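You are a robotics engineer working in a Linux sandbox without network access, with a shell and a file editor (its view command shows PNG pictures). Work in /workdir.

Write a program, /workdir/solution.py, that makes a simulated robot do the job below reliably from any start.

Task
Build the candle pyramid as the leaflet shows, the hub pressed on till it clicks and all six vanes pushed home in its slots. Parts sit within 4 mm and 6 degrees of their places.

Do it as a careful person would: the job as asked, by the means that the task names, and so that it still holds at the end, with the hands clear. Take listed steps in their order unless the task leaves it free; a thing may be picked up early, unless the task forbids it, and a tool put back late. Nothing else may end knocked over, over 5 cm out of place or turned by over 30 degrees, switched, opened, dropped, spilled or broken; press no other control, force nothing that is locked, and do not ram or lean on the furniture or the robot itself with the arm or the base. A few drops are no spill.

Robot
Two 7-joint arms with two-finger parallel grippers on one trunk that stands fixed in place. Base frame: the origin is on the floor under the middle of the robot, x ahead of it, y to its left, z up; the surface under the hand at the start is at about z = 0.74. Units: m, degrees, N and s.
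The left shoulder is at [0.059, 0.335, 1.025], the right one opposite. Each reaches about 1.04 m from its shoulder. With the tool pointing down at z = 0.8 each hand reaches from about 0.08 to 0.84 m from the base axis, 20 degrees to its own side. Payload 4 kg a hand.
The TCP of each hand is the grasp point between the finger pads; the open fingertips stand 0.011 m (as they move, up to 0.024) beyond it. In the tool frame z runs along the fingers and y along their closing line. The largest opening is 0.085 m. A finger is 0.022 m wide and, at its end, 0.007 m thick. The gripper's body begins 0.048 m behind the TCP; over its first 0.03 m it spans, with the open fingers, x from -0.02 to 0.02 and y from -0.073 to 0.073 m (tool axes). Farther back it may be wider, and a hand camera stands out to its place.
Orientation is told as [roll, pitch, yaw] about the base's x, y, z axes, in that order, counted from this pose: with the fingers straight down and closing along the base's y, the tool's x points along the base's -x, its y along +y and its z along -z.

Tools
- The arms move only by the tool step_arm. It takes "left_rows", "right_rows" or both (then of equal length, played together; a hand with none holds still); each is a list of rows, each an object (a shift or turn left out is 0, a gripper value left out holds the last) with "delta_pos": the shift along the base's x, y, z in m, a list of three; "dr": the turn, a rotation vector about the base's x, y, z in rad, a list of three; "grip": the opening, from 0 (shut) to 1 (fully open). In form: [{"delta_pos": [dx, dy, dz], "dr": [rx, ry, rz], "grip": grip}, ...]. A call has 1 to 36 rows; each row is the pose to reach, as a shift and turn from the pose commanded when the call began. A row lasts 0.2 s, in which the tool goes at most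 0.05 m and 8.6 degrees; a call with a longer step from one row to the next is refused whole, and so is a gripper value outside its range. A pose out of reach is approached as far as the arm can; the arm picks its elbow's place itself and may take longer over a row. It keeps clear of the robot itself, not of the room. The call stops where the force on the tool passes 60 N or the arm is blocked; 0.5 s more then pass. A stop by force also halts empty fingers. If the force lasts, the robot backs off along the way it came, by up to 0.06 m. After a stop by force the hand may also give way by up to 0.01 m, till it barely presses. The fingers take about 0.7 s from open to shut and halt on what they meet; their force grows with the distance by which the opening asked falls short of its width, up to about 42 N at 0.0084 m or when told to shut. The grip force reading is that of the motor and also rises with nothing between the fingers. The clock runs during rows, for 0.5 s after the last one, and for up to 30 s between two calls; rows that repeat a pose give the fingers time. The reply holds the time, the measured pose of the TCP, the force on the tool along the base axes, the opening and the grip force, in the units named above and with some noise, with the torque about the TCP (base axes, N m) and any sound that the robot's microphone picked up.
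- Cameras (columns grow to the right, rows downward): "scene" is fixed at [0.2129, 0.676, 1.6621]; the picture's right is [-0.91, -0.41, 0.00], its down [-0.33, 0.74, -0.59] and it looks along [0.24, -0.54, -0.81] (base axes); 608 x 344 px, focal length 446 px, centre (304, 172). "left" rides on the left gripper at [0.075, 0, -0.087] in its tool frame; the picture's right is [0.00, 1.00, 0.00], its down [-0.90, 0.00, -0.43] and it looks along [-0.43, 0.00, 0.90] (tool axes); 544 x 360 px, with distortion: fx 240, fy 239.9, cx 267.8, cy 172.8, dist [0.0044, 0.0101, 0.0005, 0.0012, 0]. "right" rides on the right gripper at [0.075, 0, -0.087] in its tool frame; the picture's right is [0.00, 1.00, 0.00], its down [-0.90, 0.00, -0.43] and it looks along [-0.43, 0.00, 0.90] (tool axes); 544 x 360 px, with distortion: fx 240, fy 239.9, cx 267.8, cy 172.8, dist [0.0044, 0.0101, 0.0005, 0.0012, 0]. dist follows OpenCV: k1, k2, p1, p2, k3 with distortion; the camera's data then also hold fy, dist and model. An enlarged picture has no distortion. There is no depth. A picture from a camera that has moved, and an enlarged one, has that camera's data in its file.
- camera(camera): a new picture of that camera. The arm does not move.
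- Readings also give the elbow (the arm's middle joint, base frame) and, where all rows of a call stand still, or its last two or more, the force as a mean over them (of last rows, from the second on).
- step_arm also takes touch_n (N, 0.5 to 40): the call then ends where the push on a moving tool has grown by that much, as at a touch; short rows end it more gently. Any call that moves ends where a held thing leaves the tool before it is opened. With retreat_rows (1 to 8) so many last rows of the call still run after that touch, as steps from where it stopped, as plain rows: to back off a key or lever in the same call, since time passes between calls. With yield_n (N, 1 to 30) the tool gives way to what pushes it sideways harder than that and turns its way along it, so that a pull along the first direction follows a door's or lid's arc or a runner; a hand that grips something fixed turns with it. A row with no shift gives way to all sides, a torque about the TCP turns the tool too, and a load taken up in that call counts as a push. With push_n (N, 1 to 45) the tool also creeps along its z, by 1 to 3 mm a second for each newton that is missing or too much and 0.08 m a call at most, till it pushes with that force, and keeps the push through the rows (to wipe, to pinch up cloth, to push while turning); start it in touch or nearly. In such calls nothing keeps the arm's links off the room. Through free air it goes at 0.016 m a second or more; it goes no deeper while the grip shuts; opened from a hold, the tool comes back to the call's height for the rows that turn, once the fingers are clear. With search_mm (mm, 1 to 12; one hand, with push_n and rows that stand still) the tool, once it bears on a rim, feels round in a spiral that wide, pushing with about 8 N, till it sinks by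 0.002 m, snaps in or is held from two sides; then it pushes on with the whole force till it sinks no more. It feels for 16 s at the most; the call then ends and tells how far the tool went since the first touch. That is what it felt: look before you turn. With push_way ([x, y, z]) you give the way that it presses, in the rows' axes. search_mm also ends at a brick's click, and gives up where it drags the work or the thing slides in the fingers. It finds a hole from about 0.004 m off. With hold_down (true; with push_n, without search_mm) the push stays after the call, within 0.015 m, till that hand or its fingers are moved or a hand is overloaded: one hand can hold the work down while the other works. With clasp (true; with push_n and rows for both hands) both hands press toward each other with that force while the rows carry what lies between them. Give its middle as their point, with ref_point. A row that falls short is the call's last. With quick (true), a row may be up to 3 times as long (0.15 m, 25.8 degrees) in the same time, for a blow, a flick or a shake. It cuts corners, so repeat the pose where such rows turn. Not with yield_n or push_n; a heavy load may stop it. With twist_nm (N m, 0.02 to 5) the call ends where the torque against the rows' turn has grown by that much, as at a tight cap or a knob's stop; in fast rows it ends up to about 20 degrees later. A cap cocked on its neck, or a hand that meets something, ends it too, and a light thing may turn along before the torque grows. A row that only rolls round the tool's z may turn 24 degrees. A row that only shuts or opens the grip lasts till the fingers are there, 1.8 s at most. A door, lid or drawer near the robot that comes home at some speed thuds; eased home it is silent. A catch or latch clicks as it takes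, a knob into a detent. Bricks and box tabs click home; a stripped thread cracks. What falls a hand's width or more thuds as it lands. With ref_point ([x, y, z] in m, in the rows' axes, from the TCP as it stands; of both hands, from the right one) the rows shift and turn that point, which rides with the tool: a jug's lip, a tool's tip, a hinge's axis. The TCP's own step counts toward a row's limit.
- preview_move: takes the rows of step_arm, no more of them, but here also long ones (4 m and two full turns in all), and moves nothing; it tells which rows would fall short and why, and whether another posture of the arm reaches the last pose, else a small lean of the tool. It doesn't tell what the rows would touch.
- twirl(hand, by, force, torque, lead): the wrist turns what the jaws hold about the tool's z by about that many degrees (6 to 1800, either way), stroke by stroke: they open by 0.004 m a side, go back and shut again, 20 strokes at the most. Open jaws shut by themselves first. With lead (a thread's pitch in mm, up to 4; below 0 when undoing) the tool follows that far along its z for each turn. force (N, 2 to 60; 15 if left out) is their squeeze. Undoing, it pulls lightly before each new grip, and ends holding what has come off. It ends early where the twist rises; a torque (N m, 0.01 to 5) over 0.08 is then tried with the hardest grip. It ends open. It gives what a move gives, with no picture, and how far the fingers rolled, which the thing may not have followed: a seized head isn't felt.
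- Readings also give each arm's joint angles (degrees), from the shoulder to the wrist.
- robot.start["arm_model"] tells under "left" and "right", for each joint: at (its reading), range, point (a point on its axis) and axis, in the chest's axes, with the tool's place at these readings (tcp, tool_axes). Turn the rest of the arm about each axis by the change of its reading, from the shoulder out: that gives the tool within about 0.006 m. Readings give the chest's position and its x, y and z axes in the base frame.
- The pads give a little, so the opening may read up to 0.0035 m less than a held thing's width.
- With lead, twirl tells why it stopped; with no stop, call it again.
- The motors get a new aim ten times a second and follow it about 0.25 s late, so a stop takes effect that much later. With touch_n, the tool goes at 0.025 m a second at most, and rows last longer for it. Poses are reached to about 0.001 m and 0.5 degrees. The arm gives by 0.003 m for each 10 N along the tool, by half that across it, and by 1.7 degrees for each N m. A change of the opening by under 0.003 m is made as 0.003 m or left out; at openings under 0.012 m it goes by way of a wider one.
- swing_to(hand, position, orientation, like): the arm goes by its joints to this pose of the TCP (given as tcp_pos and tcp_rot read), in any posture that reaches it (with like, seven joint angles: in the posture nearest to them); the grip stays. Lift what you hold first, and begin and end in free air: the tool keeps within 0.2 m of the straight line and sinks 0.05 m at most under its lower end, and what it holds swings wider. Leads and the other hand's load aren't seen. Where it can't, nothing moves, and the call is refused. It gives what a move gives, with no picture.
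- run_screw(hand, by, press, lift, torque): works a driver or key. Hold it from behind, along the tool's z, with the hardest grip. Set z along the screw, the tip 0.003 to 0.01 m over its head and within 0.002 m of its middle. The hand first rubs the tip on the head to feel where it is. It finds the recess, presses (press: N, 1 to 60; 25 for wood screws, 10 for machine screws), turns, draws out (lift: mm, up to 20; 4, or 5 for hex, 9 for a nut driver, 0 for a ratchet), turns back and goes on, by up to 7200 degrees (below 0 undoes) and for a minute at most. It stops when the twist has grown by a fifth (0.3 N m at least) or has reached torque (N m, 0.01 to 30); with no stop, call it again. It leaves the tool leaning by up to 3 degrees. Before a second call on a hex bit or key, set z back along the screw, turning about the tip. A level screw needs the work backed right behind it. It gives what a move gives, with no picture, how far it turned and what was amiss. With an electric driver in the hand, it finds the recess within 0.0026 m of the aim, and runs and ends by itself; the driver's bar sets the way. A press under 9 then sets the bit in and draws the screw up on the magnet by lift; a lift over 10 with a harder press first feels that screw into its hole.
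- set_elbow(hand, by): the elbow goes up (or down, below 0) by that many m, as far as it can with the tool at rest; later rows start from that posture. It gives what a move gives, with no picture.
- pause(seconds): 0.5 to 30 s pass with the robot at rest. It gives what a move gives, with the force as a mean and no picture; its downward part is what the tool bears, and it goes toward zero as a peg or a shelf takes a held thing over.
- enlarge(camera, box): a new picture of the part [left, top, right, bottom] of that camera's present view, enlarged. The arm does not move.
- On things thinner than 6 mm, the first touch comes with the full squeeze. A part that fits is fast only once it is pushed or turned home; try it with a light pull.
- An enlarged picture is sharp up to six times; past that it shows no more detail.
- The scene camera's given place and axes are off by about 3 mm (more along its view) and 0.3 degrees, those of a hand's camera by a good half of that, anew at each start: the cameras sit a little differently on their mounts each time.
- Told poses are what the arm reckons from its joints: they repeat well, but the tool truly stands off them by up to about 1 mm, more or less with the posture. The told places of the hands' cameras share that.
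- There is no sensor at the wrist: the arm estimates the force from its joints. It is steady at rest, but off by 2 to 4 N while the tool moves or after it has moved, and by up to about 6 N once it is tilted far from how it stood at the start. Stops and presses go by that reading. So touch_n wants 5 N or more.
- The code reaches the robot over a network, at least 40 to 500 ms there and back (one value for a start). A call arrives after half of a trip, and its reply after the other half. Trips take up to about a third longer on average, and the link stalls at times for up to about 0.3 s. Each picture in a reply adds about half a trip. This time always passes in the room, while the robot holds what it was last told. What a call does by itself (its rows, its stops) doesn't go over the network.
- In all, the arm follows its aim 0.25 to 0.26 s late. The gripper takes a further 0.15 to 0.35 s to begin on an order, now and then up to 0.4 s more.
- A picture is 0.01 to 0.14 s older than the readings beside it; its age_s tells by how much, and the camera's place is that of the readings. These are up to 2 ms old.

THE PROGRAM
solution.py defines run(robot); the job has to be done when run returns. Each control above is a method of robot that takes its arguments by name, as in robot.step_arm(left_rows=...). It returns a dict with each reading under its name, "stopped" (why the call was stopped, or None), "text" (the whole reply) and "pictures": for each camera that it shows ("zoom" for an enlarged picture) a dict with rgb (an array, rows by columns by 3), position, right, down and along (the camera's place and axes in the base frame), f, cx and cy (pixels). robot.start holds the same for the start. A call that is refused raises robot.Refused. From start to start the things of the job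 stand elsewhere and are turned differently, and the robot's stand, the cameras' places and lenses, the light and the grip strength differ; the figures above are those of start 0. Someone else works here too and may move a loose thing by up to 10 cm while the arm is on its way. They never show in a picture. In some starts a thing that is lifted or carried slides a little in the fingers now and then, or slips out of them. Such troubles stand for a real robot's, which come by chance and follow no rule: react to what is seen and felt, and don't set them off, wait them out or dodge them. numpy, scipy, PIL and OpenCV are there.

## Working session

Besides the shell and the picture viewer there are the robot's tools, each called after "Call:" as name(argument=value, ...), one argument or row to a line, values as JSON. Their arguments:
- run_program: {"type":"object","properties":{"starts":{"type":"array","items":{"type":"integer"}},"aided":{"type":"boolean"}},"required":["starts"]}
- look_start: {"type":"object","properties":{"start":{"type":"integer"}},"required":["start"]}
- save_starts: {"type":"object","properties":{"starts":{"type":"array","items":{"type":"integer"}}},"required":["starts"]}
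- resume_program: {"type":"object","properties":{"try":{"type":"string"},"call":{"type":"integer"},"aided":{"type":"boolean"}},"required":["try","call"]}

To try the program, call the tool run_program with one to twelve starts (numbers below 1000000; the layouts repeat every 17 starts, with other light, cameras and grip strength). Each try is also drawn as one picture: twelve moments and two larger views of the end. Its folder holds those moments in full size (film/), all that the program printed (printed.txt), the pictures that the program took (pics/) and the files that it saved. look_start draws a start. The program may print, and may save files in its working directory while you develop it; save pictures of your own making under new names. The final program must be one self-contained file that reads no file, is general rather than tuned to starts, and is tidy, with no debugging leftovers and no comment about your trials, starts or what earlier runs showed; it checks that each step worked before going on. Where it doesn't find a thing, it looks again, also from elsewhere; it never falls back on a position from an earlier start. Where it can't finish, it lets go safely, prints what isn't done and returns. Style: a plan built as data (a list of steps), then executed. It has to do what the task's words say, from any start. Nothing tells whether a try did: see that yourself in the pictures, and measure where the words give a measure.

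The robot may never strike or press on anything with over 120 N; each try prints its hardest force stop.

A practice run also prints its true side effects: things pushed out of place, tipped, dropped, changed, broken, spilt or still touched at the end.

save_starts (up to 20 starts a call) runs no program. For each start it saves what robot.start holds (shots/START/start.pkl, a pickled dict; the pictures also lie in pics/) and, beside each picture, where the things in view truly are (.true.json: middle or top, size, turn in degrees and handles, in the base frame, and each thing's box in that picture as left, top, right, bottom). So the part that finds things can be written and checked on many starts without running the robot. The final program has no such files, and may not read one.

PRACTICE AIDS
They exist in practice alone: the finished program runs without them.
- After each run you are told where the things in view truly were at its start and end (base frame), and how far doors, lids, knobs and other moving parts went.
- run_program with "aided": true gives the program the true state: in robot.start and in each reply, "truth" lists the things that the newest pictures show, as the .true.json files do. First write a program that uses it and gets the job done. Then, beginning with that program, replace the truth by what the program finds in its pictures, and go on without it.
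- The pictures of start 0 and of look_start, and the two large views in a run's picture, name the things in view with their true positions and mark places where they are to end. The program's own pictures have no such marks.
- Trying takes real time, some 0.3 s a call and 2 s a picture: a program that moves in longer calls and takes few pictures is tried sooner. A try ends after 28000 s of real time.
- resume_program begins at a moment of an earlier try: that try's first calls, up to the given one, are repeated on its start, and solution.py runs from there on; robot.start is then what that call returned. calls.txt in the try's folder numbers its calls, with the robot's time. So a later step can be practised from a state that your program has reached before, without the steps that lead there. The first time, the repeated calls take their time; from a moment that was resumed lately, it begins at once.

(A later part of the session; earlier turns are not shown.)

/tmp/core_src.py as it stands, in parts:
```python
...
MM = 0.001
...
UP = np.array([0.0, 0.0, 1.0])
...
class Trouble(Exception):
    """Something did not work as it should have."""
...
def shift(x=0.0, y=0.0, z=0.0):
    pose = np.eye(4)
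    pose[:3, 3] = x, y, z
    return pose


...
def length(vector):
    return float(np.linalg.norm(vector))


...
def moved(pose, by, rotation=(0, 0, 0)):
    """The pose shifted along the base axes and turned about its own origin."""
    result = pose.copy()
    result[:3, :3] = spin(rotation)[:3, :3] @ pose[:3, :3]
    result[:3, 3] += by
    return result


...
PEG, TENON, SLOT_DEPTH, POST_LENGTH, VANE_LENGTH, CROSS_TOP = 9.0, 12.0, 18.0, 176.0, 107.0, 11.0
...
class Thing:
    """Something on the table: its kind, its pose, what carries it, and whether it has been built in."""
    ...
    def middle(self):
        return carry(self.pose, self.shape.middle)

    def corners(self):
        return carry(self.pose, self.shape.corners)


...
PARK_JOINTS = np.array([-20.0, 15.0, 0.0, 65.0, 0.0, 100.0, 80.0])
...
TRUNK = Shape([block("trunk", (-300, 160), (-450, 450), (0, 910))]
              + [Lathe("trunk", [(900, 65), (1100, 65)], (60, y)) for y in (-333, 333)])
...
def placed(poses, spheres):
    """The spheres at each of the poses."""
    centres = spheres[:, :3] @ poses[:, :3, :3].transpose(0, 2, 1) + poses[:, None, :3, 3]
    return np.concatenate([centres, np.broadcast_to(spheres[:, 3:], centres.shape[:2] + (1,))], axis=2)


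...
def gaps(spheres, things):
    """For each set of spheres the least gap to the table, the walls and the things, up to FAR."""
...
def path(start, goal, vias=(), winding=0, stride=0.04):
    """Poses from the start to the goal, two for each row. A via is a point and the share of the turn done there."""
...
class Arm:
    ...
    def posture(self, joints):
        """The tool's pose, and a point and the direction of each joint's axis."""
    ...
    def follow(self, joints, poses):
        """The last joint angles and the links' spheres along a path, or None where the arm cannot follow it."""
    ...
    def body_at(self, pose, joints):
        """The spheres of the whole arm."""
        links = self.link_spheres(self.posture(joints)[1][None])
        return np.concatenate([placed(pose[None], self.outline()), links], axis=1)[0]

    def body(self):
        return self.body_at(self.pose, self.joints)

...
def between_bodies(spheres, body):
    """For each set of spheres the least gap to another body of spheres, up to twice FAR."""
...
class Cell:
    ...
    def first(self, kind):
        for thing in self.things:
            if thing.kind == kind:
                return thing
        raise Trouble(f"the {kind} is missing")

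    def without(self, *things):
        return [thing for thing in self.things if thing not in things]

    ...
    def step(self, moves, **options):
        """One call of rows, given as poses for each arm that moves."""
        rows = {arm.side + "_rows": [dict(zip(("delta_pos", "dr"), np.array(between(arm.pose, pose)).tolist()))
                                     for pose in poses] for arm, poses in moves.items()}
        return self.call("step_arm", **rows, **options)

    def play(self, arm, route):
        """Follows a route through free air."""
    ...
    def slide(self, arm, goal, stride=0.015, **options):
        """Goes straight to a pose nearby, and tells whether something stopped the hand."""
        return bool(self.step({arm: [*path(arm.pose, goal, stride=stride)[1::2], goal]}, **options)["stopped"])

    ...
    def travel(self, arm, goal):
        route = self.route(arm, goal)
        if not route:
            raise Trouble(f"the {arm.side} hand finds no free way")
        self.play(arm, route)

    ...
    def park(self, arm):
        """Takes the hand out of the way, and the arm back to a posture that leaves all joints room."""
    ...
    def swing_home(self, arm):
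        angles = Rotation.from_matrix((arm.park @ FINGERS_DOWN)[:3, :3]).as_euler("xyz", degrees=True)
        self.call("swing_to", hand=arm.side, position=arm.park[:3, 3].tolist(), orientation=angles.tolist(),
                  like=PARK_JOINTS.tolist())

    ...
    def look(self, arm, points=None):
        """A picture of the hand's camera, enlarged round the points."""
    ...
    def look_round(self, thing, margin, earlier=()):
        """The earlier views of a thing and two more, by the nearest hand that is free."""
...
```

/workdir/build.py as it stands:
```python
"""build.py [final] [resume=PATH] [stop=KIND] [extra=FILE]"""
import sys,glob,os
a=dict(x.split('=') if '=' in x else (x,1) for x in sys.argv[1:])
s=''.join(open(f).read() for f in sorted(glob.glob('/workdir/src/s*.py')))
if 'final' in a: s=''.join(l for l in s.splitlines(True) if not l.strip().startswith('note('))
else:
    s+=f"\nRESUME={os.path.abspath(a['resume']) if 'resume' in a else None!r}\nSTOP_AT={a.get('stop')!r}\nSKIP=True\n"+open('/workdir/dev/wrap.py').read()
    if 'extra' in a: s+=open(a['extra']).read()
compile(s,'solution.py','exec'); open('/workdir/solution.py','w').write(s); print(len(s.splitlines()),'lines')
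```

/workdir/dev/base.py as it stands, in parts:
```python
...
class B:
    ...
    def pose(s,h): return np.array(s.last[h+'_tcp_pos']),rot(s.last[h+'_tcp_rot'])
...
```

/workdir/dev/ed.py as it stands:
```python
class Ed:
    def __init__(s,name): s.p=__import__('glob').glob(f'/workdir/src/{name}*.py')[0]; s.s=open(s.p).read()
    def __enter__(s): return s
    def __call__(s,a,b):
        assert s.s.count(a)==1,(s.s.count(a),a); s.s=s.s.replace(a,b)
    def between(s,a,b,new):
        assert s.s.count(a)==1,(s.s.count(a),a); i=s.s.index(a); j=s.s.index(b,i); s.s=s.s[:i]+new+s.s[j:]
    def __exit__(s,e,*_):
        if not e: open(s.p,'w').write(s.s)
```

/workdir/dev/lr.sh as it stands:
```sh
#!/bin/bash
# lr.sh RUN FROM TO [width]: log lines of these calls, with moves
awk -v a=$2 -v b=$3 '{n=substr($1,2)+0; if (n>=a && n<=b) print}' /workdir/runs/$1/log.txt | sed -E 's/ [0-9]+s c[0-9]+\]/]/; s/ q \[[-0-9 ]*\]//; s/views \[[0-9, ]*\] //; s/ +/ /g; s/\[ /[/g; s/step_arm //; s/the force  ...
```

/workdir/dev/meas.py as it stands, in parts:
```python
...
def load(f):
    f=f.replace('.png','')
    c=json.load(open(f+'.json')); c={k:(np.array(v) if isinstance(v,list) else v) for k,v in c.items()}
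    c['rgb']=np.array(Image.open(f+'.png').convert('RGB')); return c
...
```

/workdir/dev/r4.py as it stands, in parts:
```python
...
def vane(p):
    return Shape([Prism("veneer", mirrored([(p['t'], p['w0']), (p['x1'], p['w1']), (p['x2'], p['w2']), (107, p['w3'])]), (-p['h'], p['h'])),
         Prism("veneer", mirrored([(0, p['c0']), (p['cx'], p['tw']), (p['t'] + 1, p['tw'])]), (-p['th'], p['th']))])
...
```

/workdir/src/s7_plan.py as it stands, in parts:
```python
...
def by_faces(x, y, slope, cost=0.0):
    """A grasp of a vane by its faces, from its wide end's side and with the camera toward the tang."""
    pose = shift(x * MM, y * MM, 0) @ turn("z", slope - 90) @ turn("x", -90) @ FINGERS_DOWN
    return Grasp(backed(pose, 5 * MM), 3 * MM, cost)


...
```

```bash
cd /workdir
cd dev; python3 - <<'E'
from ed import Ed
with Ed('s7') as r:
    r.between("# Poses of the shut fingers","# Holds on the knob",'''# Poses of the shut fingers with their side at a vane's end, the surest first.
PUSHERS = [by_faces(VANE_LENGTH, 0, slope).pose @ shift(-10.5 * MM, 0, -13 * MM) for slope in (77, 72, 81, 66, 60, 50)]

''')
with Ed('s8') as r:
    r("with the back of a finger","with the shut fingers")
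    r.between("        for force in (step.force, step.force + 8","            if not route:",'''        for attempt, force in enumerate(step.force + np.array([0, 8, 8, 8])):
            pushers = PUSHERS[attempt:] + PUSHERS[:attempt]
            route = next(filter(None, (self.route(arm, vane.pose @ shift(0.008) @ pusher) for pusher in pushers)), None)
''')
E
cat rt.py st.py; cat fake.py; cd ..; dev/lr.sh 024_start40 0 60 170 | tail -22 | grep -v "search\|fit"; grep "^\[" runs/024_start40/log.txt | grep -o " q \[[-0-9 ]*\]" | tail -12 | tr '\n' ' '
```

```text
"""explain(arm,start,joints,goal,outline,things,other): why no route"""
from st import *
import inspect as _i, textwrap
_s=textwrap.dedent(_i.getsource(find_route)).replace('def find_route','def explain')
_s=_s.replace("            if (gap < needed).any() or","            if (gap < needed).any(): k=np.argmax(needed-gap); R['gap@%s'%('start' if k<len(gap)/3 else 'end' if k>2*len(gap)/3 else 'mid')]+=1\n            if (gap < needed).any() or")
_s=_s.replace("                failures += 1","                failures += 1; R[whynot(arm,joints,poses) if not followed else 'links' if gaps(followed[1], things[:-1]).min()<=0.005 else 'other']+=1")
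_s=_s.replace("    things, other = [*things","    R=collections.Counter()\n    things, other = [*things").replace("    return None","    return dict(R),'ends',ends.round(4)").replace("            return best","            return 'OK',np.degrees(best.joints).round()")
exec(_s)
def whynot(arm,joints,poses):
    for k,p in enumerate(poses):
        f=arm.follow(joints,[p])
        if not f:
            m=np.minimum(joints-arm.limits[:,0],arm.limits[:,1]-joints); return 'q%d@%s'%(m.argmin()+1 if m.min()<0.35 else 0,'start' if k<len(poses)/3 else 'end' if k>2*len(poses)/3 else 'mid')
        joints=f[0]
    return 'q?'
"""helpers: load a saved state into a Builder without a robot; top view drawing"""
import sys,glob,os,pickle
_src=''.join(open(f).read() for f in sorted(glob.glob('/workdir/src/s*.py')))+"\nRESUME=None\nSTOP_AT=None\nSKIP=True\n"+open('/workdir/dev/wrap.py').read()
open('/tmp/st_src.py','w').write(_src); exec(compile(_src,'/tmp/st_src.py','exec'))
from meas import save
VERB=[0]
def note(*a):
    if VERB[0]: print(*a)
class _R:
    class Refused(Exception): pass
def state(run,n=None,pat=None):
    d='/workdir/runs/'+run
    if pat:
        import re
        l=[l for l in open(d+'/log.txt') if pat in l][0]; n=min(k for k in (int(f.split('_')[-1][:-4]) for f in glob.glob(d+'/state_*.pkl')) if k>=int(re.match(r'\[(\d+)',l)[1]))
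    st=pickle.load(open(f'{d}/state_{n}.pkl','rb')); r=_R(); r.start=st['start']; b=Builder(r); _restore(b,st); return b
PAL=dict(wood=(120,80,50),brass=(200,170,60),beech=(220,180,120),fir=(30,110,70),steel=(200,200,210),leaf=(70,170,40),bark=(80,40,20),straw=(230,200,90),wax=(250,210,60),red=(200,40,40),maple=(240,210,170),veneer=(250,240,210),paper=(250,250,250))
def top(b,spheres=None,box=(0.15,0.95,-0.72,0.72),res=0.002,label=''):
    im=np.full((int((box[1]-box[0])/res),int((box[3]-box[2])/res),3),(125,145,105),np.uint8)
    px=lambda p:np.c_[(box[3]-p[:,1])/res,(box[1]-p[:,0])/res]
    S=[(carry(t.pose,s.corners),s.colour) for t in b.things for s in t.shape.solids]
    for c,col in sorted(S,key=lambda x:x[0][:,2].max()): cv2.fillConvexPoly(im,cv2.convexHull(np.rint(px(c)).astype(np.int32)),PAL.get(col,(0,0,0)))
    if spheres is not None:
        for s in spheres: cv2.circle(im,tuple(np.rint(px(s[None])[0]).astype(int)),int(s[3]/res),(0,0,255),1)
    cv2.putText(im,label,(4,16),0,0.55,(0,0,0),2); return im
"""offline planner test (vision is stubbed): fake.py SEED.. (random layouts; s<SEED> adds strays) or STATE.pkl"""
import sys,glob,os,pickle
os.environ['OMP_NUM_THREADS']=os.environ['OPENBLAS_NUM_THREADS']='1'
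src=''.join(open(f).read() for f in sorted(glob.glob('/workdir/src/s*.py')))+"\nRESUME=None\nSTOP_AT=None\nSKIP=True\n"+open('/workdir/dev/wrap.py').read()
exec(compile(src,'/tmp/fake_src.py','exec')); open('/tmp/fake_src.py','w').write(src)
class Fake:
    class Refused(Exception): pass
    def __init__(s,st):
        s.start=st['start']; s.r=dict(st['reading']); s.arms={h:Arm(s.start,h) for h in('left','right')}; s.t=0; s.b=None
        for a in s.arms.values(): a.read(s.r)
    def reply(s,stop=None):
        for h,a in s.arms.items():
            s.r[h+'_tcp_pos']=a.pose[:3,3].round(4).tolist(); s.r[h+'_tcp_rot']=Rotation.from_matrix((a.pose@FINGERS_DOWN)[:3,:3]).as_euler('xyz',degrees=True).round(2).tolist()
            s.r[h+'_joint angles']=np.degrees(a.joints).tolist(); s.r[h+'_gripper_width']=a.opening
        return dict(s.r,stopped=stop,text='',time=s.t,heard='snap')
    def step_arm(s,touch_n=None,**k):
        stop=None
        for h,a in s.arms.items():
            rows=k.get(h+'_rows')
            if not rows: continue
            assert len(rows)<=36,len(rows)
            P=[moved(a.pose,np.array(r.get('delta_pos',[0,0,0.])),r.get('dr',[0,0,0])) for r in rows]
            for p,q in zip([a.pose]+P,P):
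                by,ro=between(p,q); assert length(by)<=0.05 and length(ro)<=np.radians(8.6),(by,ro)
            s.t+=0.2*len(rows)+0.7
            if 'grip' in rows[0]:
                g=rows[0]['grip']; m=s.b.arms[h=='right']; a.opening=g*WIDEST if g else m.width if m.held else s.b.closing
            fine=[x for p,q in zip([a.pose]+P,P) for x in (blend(p,q,.5),q)]
            a.limits=a.limits+[-.06,.06]; f=a.follow(a.joints,fine); a.limits=a.limits-[-.06,.06]
            if f is None: stop='cannot follow'; note('TROUBLE (fake) cannot follow',h,'in',' < '.join(x.name for x in traceback.extract_stack()[-5::-1])[:70])
            else:
                a.joints,a.pose=f[0],P[-1]
                o=s.arms['left' if h=='right' else 'right']
                if len(k)==1 or touch_n:
                    g=between_bodies(placed(np.array(fine),hand_spheres(a.opening)),o.body()).min()
                    if g<0.001: note('TROUBLE (fake) hands %.0f mm'%(g*1000),'in',' < '.join(x.name for x in traceback.extract_stack()[-5::-1])[:70])
        return s.reply(stop)
    def swing_to(s,hand,position,orientation,like):
        a=s.arms[hand]; a.joints=np.radians(like); a.pose=a.posture(a.joints)[0]; s.t+=2; return s.reply()
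def blend(p,q,t): by,ro=between(p,q); return moved(p,by*t,ro*t)
class V: n=0
def fake_look(self,arm,points=None):
    v=V(); v.camera=arm.pose@arm.mount; _S['views']+=1; return v
Cell.look=fake_look
def fit(shape,pose,*a,**k): return Match(pose,0.9,200,np.eye(6))
def fit_turned(kind,pose,*a,**k): return Match(pose,0.9,200,np.eye(6))
def identify(kind,guesses,*a,**k): return Match(guesses[0],0.9,200,np.eye(6))
def search(*a,**k): return []
Cell.locate=lambda self,thing,views: setattr(thing,'sure',True)
_g=Builder.grasp
def _grasp2(self,arm,part,grasp):
    self.closing=grasp.width; r=_g(self,arm,part,grasp); self.closing=0.018; return r
Builder.grasp=_grasp2
def lying(kind,rng,box,things):
    for _ in range(300):
        pose=turn('y',rng.choice(RESTS[kind]))@turn('z',rng.uniform(0,360))
        pose=turn('z',rng.uniform(0,360))@(turn('x',rng.choice([0,180])) if kind=='vane' else pose)
        pose=standing(moved(pose,np.r_[rng.uniform(*box),1]-carry(pose,SHAPES[kind].middle)),SHAPES[kind],TABLE+0.0005)
        sph=load_spheres(SHAPES[kind],pose); sph[:,2]+=0.002
        if gaps(sph[None],things)[0]>0.0002: return pose
def layout(seed,strays,real=False):
    rng=np.random.default_rng(seed); U=rng.uniform
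    if real: T=[Thing(k,p) for kk in FURNITURE for k,p,h in pickle.load(open(f'/workdir/dev/lay/lay{seed%100}.pkl','rb')) if k==kk]
    while not real:
        T=[Thing('leaflet',upright(U(.65,.75),U(-.13,.09),TABLE,U(-8,8))),Thing('post tray',upright(U(.38,.52),U(.22,.38),TABLE,U(-105,-78))),
           Thing('vane tray',upright(U(.45,.6),U(-.45,-.27),TABLE,U(-115,-70))),Thing('base',upright(U(.36,.56),U(-.12,.07),TABLE,U(0,360)))]
        def sp(t): s=load_spheres(t.shape,t.pose); s[:,2]=s[:,2].clip(TABLE+0.009); return s
        ok=all(cdist(sp(a)[:,:2],sp(b)[:,:2]).min()>0.02 for a,b in itertools.combinations(T,2)) and all(sp(t)[:,0].min()>0.22 for t in T)
        if ok: break
    for tray in T[1:3]: T+=[Thing(k,tray.pose@p,host=tray) for k,p in KEPT[tray.kind]]
    for k,box in (('turntable',([.4,.3],[.7,.55])),('tree',([.25,0],[.7,.55])),('skep',([.25,0],[.7,.55])),('hub',([.25,-.3],[.62,.05]))):
        while True:
            p=lying(k,rng,box,T)
            if k!='turntable' or p[2,2]>0.7: break
        T.append(Thing(k,p))
    for k in strays:
        t=next(t for t in T if t.kind==k); T.remove(t); T.append(Thing(k,lying(k,rng,([.25,-.5],[.7,.5]),T)))
    return T
def trial(name):
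    base=sorted(glob.glob('/workdir/runs/020_start2/state_*.pkl'),key=lambda f:int(f.split('_')[-1][:-4]))[0]
    st=pickle.load(open(os.path.join('/workdir',name) if name.endswith('pkl') else base,'rb'))
    d='/workdir/runs/fake_start'+''.join(c for c in name if c.isalnum())[-7:]; os.makedirs(d,exist_ok=True); os.chdir(d)
    for f in glob.glob('*'): os.remove(f)
    _S.update(start=st['start'],last=st['reading'],calls=0,views=0); f=Fake(st); b=Builder(f); f.b=b; b.closing=0.018; _restore(b,st); t0=time.time()
    if not name.endswith('pkl'):
        seed=int(name.lstrip('sL')); b.things=layout(seed,[['post','candle','vane','cross'][seed%4]] if name[0]=='s' else [],'L' in name)
        for t in b.things: t.sure=t.kind not in ('hub','turntable','tree','skep')
    try: b.work(); b.finish()
    except Exception: return name+' CRASH '+traceback.format_exc()[-500:]
    L=open('log.txt').read().splitlines(); step=''; tr=collections.Counter()
    for l in L:
        if '= STEP' in l: step=l.split()[-1]
        if 'TROUBLE' in l: tr[step+': '+l.split('TROUBLE ')[1].replace(' | in',':')[:75]]+=1
    return f'{name[-22:]} {"FAIL" if b.to_do() else "ok"} sim {f.t:.0f}s cpu {time.time()-t0:.0f}s grasps {sum("GRASP" in l for l in L)}'+''.join(f'\n    {n}x {k}' for k,n in tr.items())
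if __name__=='__main__':
    import multiprocessing as mp
    with mp.Pool(2,maxtasksperchild=1) as pool:
        for r in pool.imap(trial,sys.argv[1:]): print(r,flush=True)
[29] RECOVER False
[30] . left 4 {'touch_n': 12} [0.513 -0.1325 1.0774] [1.3 -0.4 -120.0] F [0.2 -1.0 -1.8] w 0.0851 
[30] TROUBLE the left hand finds no way out | in park < recover < _logged_recover < work < run < run < <modul
[30] RECOVER True
[31] . left 4 {'touch_n': 12} [0.512 -0.1308 1.0823] [1.5 -0.4 -120.0] F [-0.2 -0.9 -1.6] w 0.0851 
[31] TROUBLE the left hand finds no way out | in park < recover < _logged_recover < work < run < run < <modul
[31] RECOVER False
[32] . left 4 {'touch_n': 12} [0.512 -0.1308 1.0823] [1.5 -0.4 -120.0] F [-0.2 -1.0 -1.7] w 0.0851 
[32] TROUBLE the left hand finds no way out | in park < recover < _logged_recover < work < run < run < <modul
[32] RECOVER False
[33] . left 4 {'touch_n': 12} [0.512 -0.1308 1.0823] [1.5 -0.4 -120.0] F [-0.2 -0.9 -1.6] w 0.0851 
[33] TROUBLE the left hand finds no way out | in park < recover < _logged_recover < work < run < run < <modul
[33] RECOVER True
[34] . left 4 {'touch_n': 12} [0.512 -0.1308 1.0824] [1.5 -0.4 -120.0] F [-0.2 -0.9 -1.6] w 0.0851 
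[34] TROUBLE the left hand finds no way out | in park < recover < _logged_recover < finish < run < run < <mod
[34] RECOVER True
[35] . left 4 {'touch_n': 12} [0.512 -0.1308 1.0824] [1.5 -0.4 -120.0] F [-0.2 -0.9 -1.6] w 0.0851 
[35] TROUBLE the left hand finds no way out | in park < recover < _logged_recover < finish < run < run < <mod
[35] RECOVER True
[36] . left 4 {'touch_n': 12} [0.512 -0.1308 1.0823] [1.5 -0.4 -120.0] F [-0.2 -1.0 -1.6] w 0.0851 
[36] TROUBLE the left hand finds no way out | in park < recover < _logged_recover < finish < run < run < <mod
[36] END
 q [ 44  50   0  30   0 101  16]  q [  46   59   12   10  -11  112 -104]  q [  46   61   51    2  -50  118 -105]  q [  47   60   51    2  -50  118 -105]  q [  46   60   50    2  -50  118 -105]  q [  46   59   50    1  -50  118 -105]  q [  46   59   50    1  -50  119 -105]  q [  46   59   50    1  -50  119 -105]  q [  46   59   50    1  -50  119 -105]  q [  46   59   50    1  -50  119 -105]  q [  46   59   50    1  -50  119 -105]  q [  46   59   50    1  -50  119 -105] 
```

```bash
cd /workdir; for r in 024_start27 024_start30; do grep -B2 "did not get through" runs/$r/log.txt | grep "step_arm" | sed -E 's/ F \[[^]]*\]//; s/ +/ /g; s/step_arm//' | cut -c1-150 | head -6; done; grep -h "did not get" runs/0[12]*/log.txt | cut -d']' -f2 | cut -c1-90 | sort | uniq -c; python3 - <<'E'
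import pickle,numpy as np
st=pickle.load(open('/workdir/runs/024_start26/state_39.pkl','rb'))
print(st['start']['arm_model']['left']['range'])
E
n=$(grep -m1 "did not get through" runs/024_start27/log.txt | sed -E 's/^\[([0-9]+).*/\1/'); grep -E "^ *$n\b" runs/024_start27/calls.txt | cut -c1-600
```

```text
[114 245s c27] .  left 21 [0.4603, 0.041, 1.0336] [-43.4, -17.4, 55.8] w 0.0272 q [ 57 6 7 122 65 25 26] 
[115 249s c27] .  left 21 [0.3817, 0.0014, 0.8525] [0.3, -60.0, 0.1] w 0.0 q [ 81 46 0 128 95 59 8] stopped in row 19 (left hand): the held thing left
[151 324s c31] .  right 21 [0.3729, -0.0695, 0.9269] [15.0, 31.7, -154.4] w 0.0852 q [111 23 63 129 22 20 -52] 
[152 330s c31] .  right 21 [0.3322, 0.0768, 0.9257] [3.2, 68.9, 154.0] w 0.0852 q [ 93 54 10 85 51 86 -139] 
[166 367s c35] .  right 21 [0.3732, -0.0693, 0.9258] [15.0, 31.9, -154.4] w 0.0852 q [112 24 65 130 19 19 -49] 
[167 372s c35] .  right 21 [0.3323, 0.0773, 0.9258] [2.5, 68.8, 153.3] w 0.0852 q [ 93 54 10 85 51 86 -139] 
[743 1329s c113] .  left 21 [0.2673, 0.0398, 0.9699] [-13.6, 15.5, 135.4] w 0.0853 q [ 65 7 -6 119 26 50 -45] 
[744 1334s c113] .  left 21 [0.1636, -0.0751, 0.9699] [-3.1, 68.8, -153.7] w 0.0853 q [ 91 55 -27 78 55 117 -156] 
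      3     raise Trouble(f"the {arm.side} hand did not get through: {stop}")
      1  TROUBLE the left hand did not get through: None
      1  TROUBLE the left hand did not get through: None | in play < peer < look_round < inspect <
      1  TROUBLE the left hand did not get through: stopped in row 18 (left hand): the held thing 
      1  TROUBLE the left hand did not get through: stopped in row 19 (left hand): the held thing 
      1  TROUBLE the left hand did not get through: stopped in row 9 (left hand): the held thing l
      6  TROUBLE the right hand did not get through: None | in play < peer < look_round < inspect 
      1 <run_path>.Trouble: the left hand did not get through: None
      1 <run_path>.Trouble: the left hand did not get through: stopped in row 18 (left hand): the 
      1 <run_path>.Trouble: the left hand did not get through: stopped in row 9 (left hand): the h
[[-175.0, 175.0], [-126.0, 126.0], [-175.0, 175.0], [2.0, 145.0], [-175.0, 175.0], [-117.0, 117.0], [-175.0, 175.0]]
115 249.2 s step_arm
```

```bash
cd /workdir/dev; python3 - <<'E'
from ed import Ed
with Ed('s5') as r:
    r('''# How far each joint may go in a route; beyond that the shoulder winds itself up.
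TRAVEL = np.array([130, 130, 130, 180, 180, 180, 180])[:, None]
''','''# How far each joint may go in a route; beyond that the shoulder winds itself up, or the elbow locks.
TRAVEL = np.array([(-130, 130)] * 3 + [(15, 180)] + [(-180, 180)] * 3)
''')
    r('''np.clip(model["range"], -TRAVEL, TRAVEL)''','''np.clip(model["range"], *np.hsplit(TRAVEL, 2))''')
    r('''def find_route(arm, start''','''def clearance(outline, things, other):
    """A function that gives the room round a hand at each of some poses."""
    things, other = [*things, Thing("trunk", np.eye(4), TRUNK)], other[other[:, 3] > 0.004]

    def room(poses):
        spheres = placed(poses, outline)
        return np.minimum(gaps(spheres, things), between_bodies(spheres[:, ::-2], other) - 0.01)

    return room


def find_route(arm, start''')
    r('''    things, other = [*things, Thing("trunk", np.eye(4), TRUNK)], other[other[:, 3] > 0.004]

    def room(poses):
        spheres = placed(poses, outline)
        return np.minimum(gaps(spheres, things), between_bodies(spheres[:, ::-2], other) - 0.01)

    ends, rng''','''    room, other = clearance(outline, things, other), other[other[:, 3] > 0.004]
    ends, rng''')
    r("gaps(followed[1], things[:-1])","gaps(followed[1], things)")
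with Ed('s6') as r:
    r.between("    def route(self, arm, goal):","    def travel(",'''    def route(self, arm, *goals):
        """The route to the first of the goals to which there is one."""
        outline, things, other = arm.outline(), self.without(arm.held), self.other(arm).body()
        return next(filter(None, (find_route(arm, arm.pose, arm.joints, goal, outline, things, other) for goal in goals)), None)

''')
    r.between("    def park(self, arm):","    def swing_home(",'''    def park(self, arm):
        """Takes the hand out of the way, and the arm back to a posture that leaves all joints room."""
        for _ in range(10):
            if length(arm.pose[:3, 3] - arm.park[:3, 3]) < 0.01 and np.abs(np.degrees(arm.joints) - PARK_JOINTS).max() < 25:
                return
            route = length(arm.pose[:3, 3] - arm.park[:3, 3]) > 0.01 and self.route(
                arm, arm.park, moved(arm.pose, arm.park[:3, 3] - arm.pose[:3, 3]))
            if route and not self.failures > 3:
                self.play(arm, route)
            elif self.can_swing(arm):
                return self.swing_home(arm)
            else:
                self.edge_out(arm)
        raise Trouble(f"the {arm.side} hand finds no way out")

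    def can_swing(self, arm):
        """Whether the arm stays well clear of the things if its joints go straight to their places of rest."""
        postures = np.linspace(arm.joints, np.radians(PARK_JOINTS), 25)
        bodies = np.array([arm.body_at(arm.posture(joints)[0], joints) for joints in postures])
        return arm.pose[2, 3] > 1.05 and gaps(bodies, self.without(arm.held)).min() > 0.03

    def edge_out(self, arm):
        """A short move, up and homeward if that can be, for a hand that has no route."""
        room, best = clearance(arm.outline(), self.without(arm.held), self.other(arm).body()), (-np.inf, None)
        for _ in range(80):
            size = self.rng.choice([0.3, 1])
            goal = moved(arm.pose, self.rng.normal(0.04 * UP, 0.04) * size, self.rng.normal(0, 0.15, 3) * size)
            poses = np.array([arm.pose, *path(arm.pose, goal, stride=0.015)])
            gap, followed = room(poses), arm.follow(arm.joints, poses[1:])
            worth = (goal[2, 3] - length((goal - arm.park)[:3, 3]) / 2 + 3 * gap[-1] + 50 * min(gap.min() - min(gap[0], 0.012), 0)
                     + 0.15 * bool(followed and gaps(followed[1], self.things).min() > 0))
            best = max(best, (worth, goal), key=lambda option: option[0])
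        self.slide(arm, best[1], touch_n=12)

''')
    r('''    def aimed(self''','''    def look_from(self, arm, poses, points=None):
        """A list with one view, from the first of the poses to which there is a route, or from as near as the hand gets."""
        route = self.route(arm, *poses)
        if not route:
            return []
        with contextlib.suppress(Trouble):
            self.play(arm, route)
        return [self.look(arm, points)]

    def aimed(self''')
    r.between("        route = next(filter(None, (self.route(arm, poses[k])","    def look_round(",'''        around = np.concatenate([thing.corners() + offset for offset in np.r_[np.eye(3), -np.eye(3)] * margin])
        return [*earlier, *self.look_from(arm, poses[order[:12]], around)]

''')
    r('''        costs += [length(between(arm.pose, pose)[1]) / 3 for pose in poses]
''','''        costs += [length(between(arm.pose, pose)[1]) / 3 for pose in poses] + self.rng.uniform(0, min(self.failures, 2), len(poses))
''')
    r('''                    route = self.route(arm, moved(pose, [x, arm.sign * y, z] - (pose @ arm.mount)[:3, 3]))
                    if route:
                        self.play(arm, route)
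                        views.append(self.look(arm))
''','''                    views += self.look_from(arm, [moved(pose, [x, arm.sign * y, z] - (pose @ arm.mount)[:3, 3])])
''')
    r('''                route = self.route(arm, self.aimed(arm, base.middle(), 0.38, arm.sign * yaw, lean))
                if route:
                    self.play(arm, route)
                    looks[arm.side].append(self.look(arm, base.corners()))
''','''                poses = [self.aimed(arm, base.middle(), distance, arm.sign * (yaw + off), lean)
                         for distance, off in ((0.38, 0), (0.33, 0), (0.33, 25), (0.33, -25))]
                looks[arm.side] += self.look_from(arm, poses, base.corners())
''')
with Ed('s8') as r:
    r('''            pushers = PUSHERS[attempt:] + PUSHERS[:attempt]
            route = next(filter(None, (self.route(arm, vane.pose @ shift(0.008) @ pusher) for pusher in pushers)), None)
''','''            route = self.route(arm, *vane.pose @ shift(0.008) @ np.roll(PUSHERS, -attempt, axis=0))
''')
E
cd ..; dev/lr.sh 024_start26 230 298 165 | grep -vE "search|enlarge" | grep -E "fit|find_in|touch |TROU|GRASP|touch_n|search_mm|left at" | cut -c1-140
```

```text
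[230] fit cross q 0.69 n 463 moved [-0.05 -0.19 -1.66] [-0.01 0.16 0.11] -> [492.2 55.76 921.72] tilt 0.3@10 yaw -88.8
[230] left at [0.19 -0.06 -1.66] tilt 0.2@92 yaw 0.1
[230] GRASP right candle [384.3 268.82 755.18] tilt 0.0@-59 yaw -90.7 lean 24 vs axis 24 cost 0.6 room 18
[234] fit candle q 0.82 n 142 moved [0.09 -0.7 1.17] [-0.81 -0.05 0. ] -> [384.41 267.63 756.36] tilt 0.8@93 yaw -90.7
[236] . right 4 {'touch_n': 10} [0.3857 0.2643 0.8132] [0.0 -23.1 104.3] F [-0.3 2.3 0.9] w 0.032 
[241] find_in_hand[1] candle q 0.65 n 81 moved [0.1 -1.66 0.74] [4.95 1.73 -0.21] -> [554.07 -3.67 795.69] tilt 5.6@-70 yaw -89.5
[241] fit base q 0.45 n 450 moved [0.81 0.25 0.27] [-0.02 0.01 0.19] -> [492.54 56.05 741.64] tilt 0.2@20 yaw 1.2
[243] find_in_hand[1] candle q 0.72 n 83 moved [0.97 -1.69 1.54] [1.63 1. -0.04] -> [557.78 -5.64 795.73] tilt 2.0@-55 yaw -73.9
[243] fit base q 0.46 n 587 moved [-0.1 0.23 -0.08] [0. -0. -0.05] -> [492.44 56.28 741.57] tilt 0.2@20 yaw 1.2
[248] . right 10 {'touch_n': 8} [0.557 -0.0045 0.8228] [-0.1 -16.6 121.3] F [2.1 1.3 0.2] w 0.0139 stopped in row 7 (right hand): TOUCH
[248] touch candle [0.97 -1.22 8.44]
[254] find_in_hand[1] candle q 0.66 n 108 moved [0.99 -0.83 0.58] [0.04 0.1 0.68] -> [558.26 -7.08 795.96] tilt 0.4@26 yaw -73.3
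[254] fit base q 0.44 n 673 moved [-0.53 1.06 -0.07] [-0. 0.01 0.17] -> [491.91 57.34 741.5 ] tilt 0.2@20 yaw 1.4
[259] . right 10 {'touch_n': 8} [0.556 -0.0029 0.8224] [-0.4 -16.7 120.9] F [1.8 2.6 0.0] w 0.0139 stopped in row 7 (right hand): TOUCH
[259] touch candle [1.31 -1.74 8.69]
[265] find_in_hand[1] candle q 0.74 n 69 moved [-0.57 0.68 -0.22] [1.64 0.78 -0.2 ] -> [554.68 -2.61 794.45] tilt 1.9@-53 yaw -74.1
[265] fit base q 0.15 n 586 moved [-1.07 0.1 0.01] [-0.01 0. -0.52] -> [490.84 57.44 741.51] tilt 0.2@21 yaw 0.8
[265] TROUBLE the base is not where it was | in sight < <lambda> < bring < build_in < carry_out < work < run
[276] fit base q 0.45 n 1206 moved [-8.75 3. -0.01] [-0. -0. -0.71] -> [483.16 60.34 741.49] tilt 0.2@20 yaw 0.7
[276] fit base q 0.08 n 1362 moved [-1.22 1.51 0. ] [-0. 0. -0.28] -> [494.53 325.98 740. ] tilt 0.0@48 yaw -140.7
[276] fit base q 0.12 n 1349 moved [-0.17 -0.7 -0.01] [0. -0. 0.06] -> [470.26 330.34 739.99] tilt 0.0@-167 yaw 114.8
[276] fit base q 0.10 n 1260 moved [-1.55 1.08 0.01] [0. 0. -0.43] -> [440.41 391.09 740.01] tilt 0.0@-48 yaw -129.7
[276] fit base q 0.09 n 1290 moved [4.43 -0.34 0. ] [0. 0. -0.04] -> [454.53 390.66 740. ] tilt 0.0@-50 yaw -30.5
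[276] fit base q 0.08 n 1310 moved [0.26 -0.89 -0.01] [0. -0. -0.14] -> [477.79 353. 739.99] tilt 0.0@-105 yaw 103.6
[276] fit base q 0.09 n 1277 moved [0.41 1.28 0.01] [-0. 0. -0.35] -> [448.94 372.32 740.01] tilt 0.0@32 yaw 5.6
[278] find_in_hand[1] candle q 0.74 n 76 moved [0.02 -0.48 0.02] [0.65 0.37 -0.33] -> [546.47 -2.17 795.15] tilt 0.7@-43 yaw -74.9
[278] fit base q 0.48 n 594 moved [0.77 0.97 0.02] [-0.01 0. -0.16] -> [483.93 61.31 741.51] tilt 0.2@21 yaw 0.5
[283] . right 10 {'touch_n': 8} [0.547 0.001 0.8229] [-0.2 -14.1 120.7] F [0.3 -0.3 -0.1] w 0.0139 stopped in row 7 (right hand): TOUCH
[283] touch candle [1.06 -1.43 9.11]
[289] find_in_hand[1] candle q 0.69 n 115 moved [1.46 -1.52 1.38] [0.58 0.42 0.95] -> [548.54 -2.32 796.47] tilt 0.8@-53 yaw -73.5
[289] fit base q 0.44 n 684 moved [-1.01 1.29 0. ] [-0. 0.01 0.2 ] -> [482.92 62.6 741.51] tilt 0.2@21 yaw 0.7
[294] . right 10 {'touch_n': 8} [0.5442 0.0046 0.824] [-0.2 -13.5 120.2] F [2.5 0.8 0.1] w 0.0136 stopped in row 6 (right hand): TOUCH
[294] touch candle [0.57 -1.09 11.66]
[298] find_in_hand[1] candle q 0.79 n 77 moved [-1.5 1.02 -1.61] [-1.76 -1.68 -0.5 ] -> [546.26 0.82 792.76] tilt 2.4@124 yaw -59.7
[298] fit base q 0.14 n 610 moved [-1.94 1.8 0.13] [-0. -0.01 -0.13] -> [480.99 64.41 741.65] tilt 0.2@22 yaw 0.6
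[298] TROUBLE the base is not where it was | in sight < <lambda> < bring < build_in < carry_out < work < run
```

```bash
cd /workdir && wc src/*.py && python3 build.py && python3 -m py_compile solution.py && echo ok
```

```text
   294   1715  13518 src/s1_geometry.py
   125    997   6805 src/s2_shapes.py
   224   1442  11804 src/s3_fit.py
   208   1448  11727 src/s4_search.py
   255   1913  14597 src/s5_arms.py
   301   1789  15622 src/s6_cell.py
   278   2090  16456 src/s7_plan.py
   526   3072  27743 src/s8_job.py
  2211  14466 118272 total
2321 lines
ok
```

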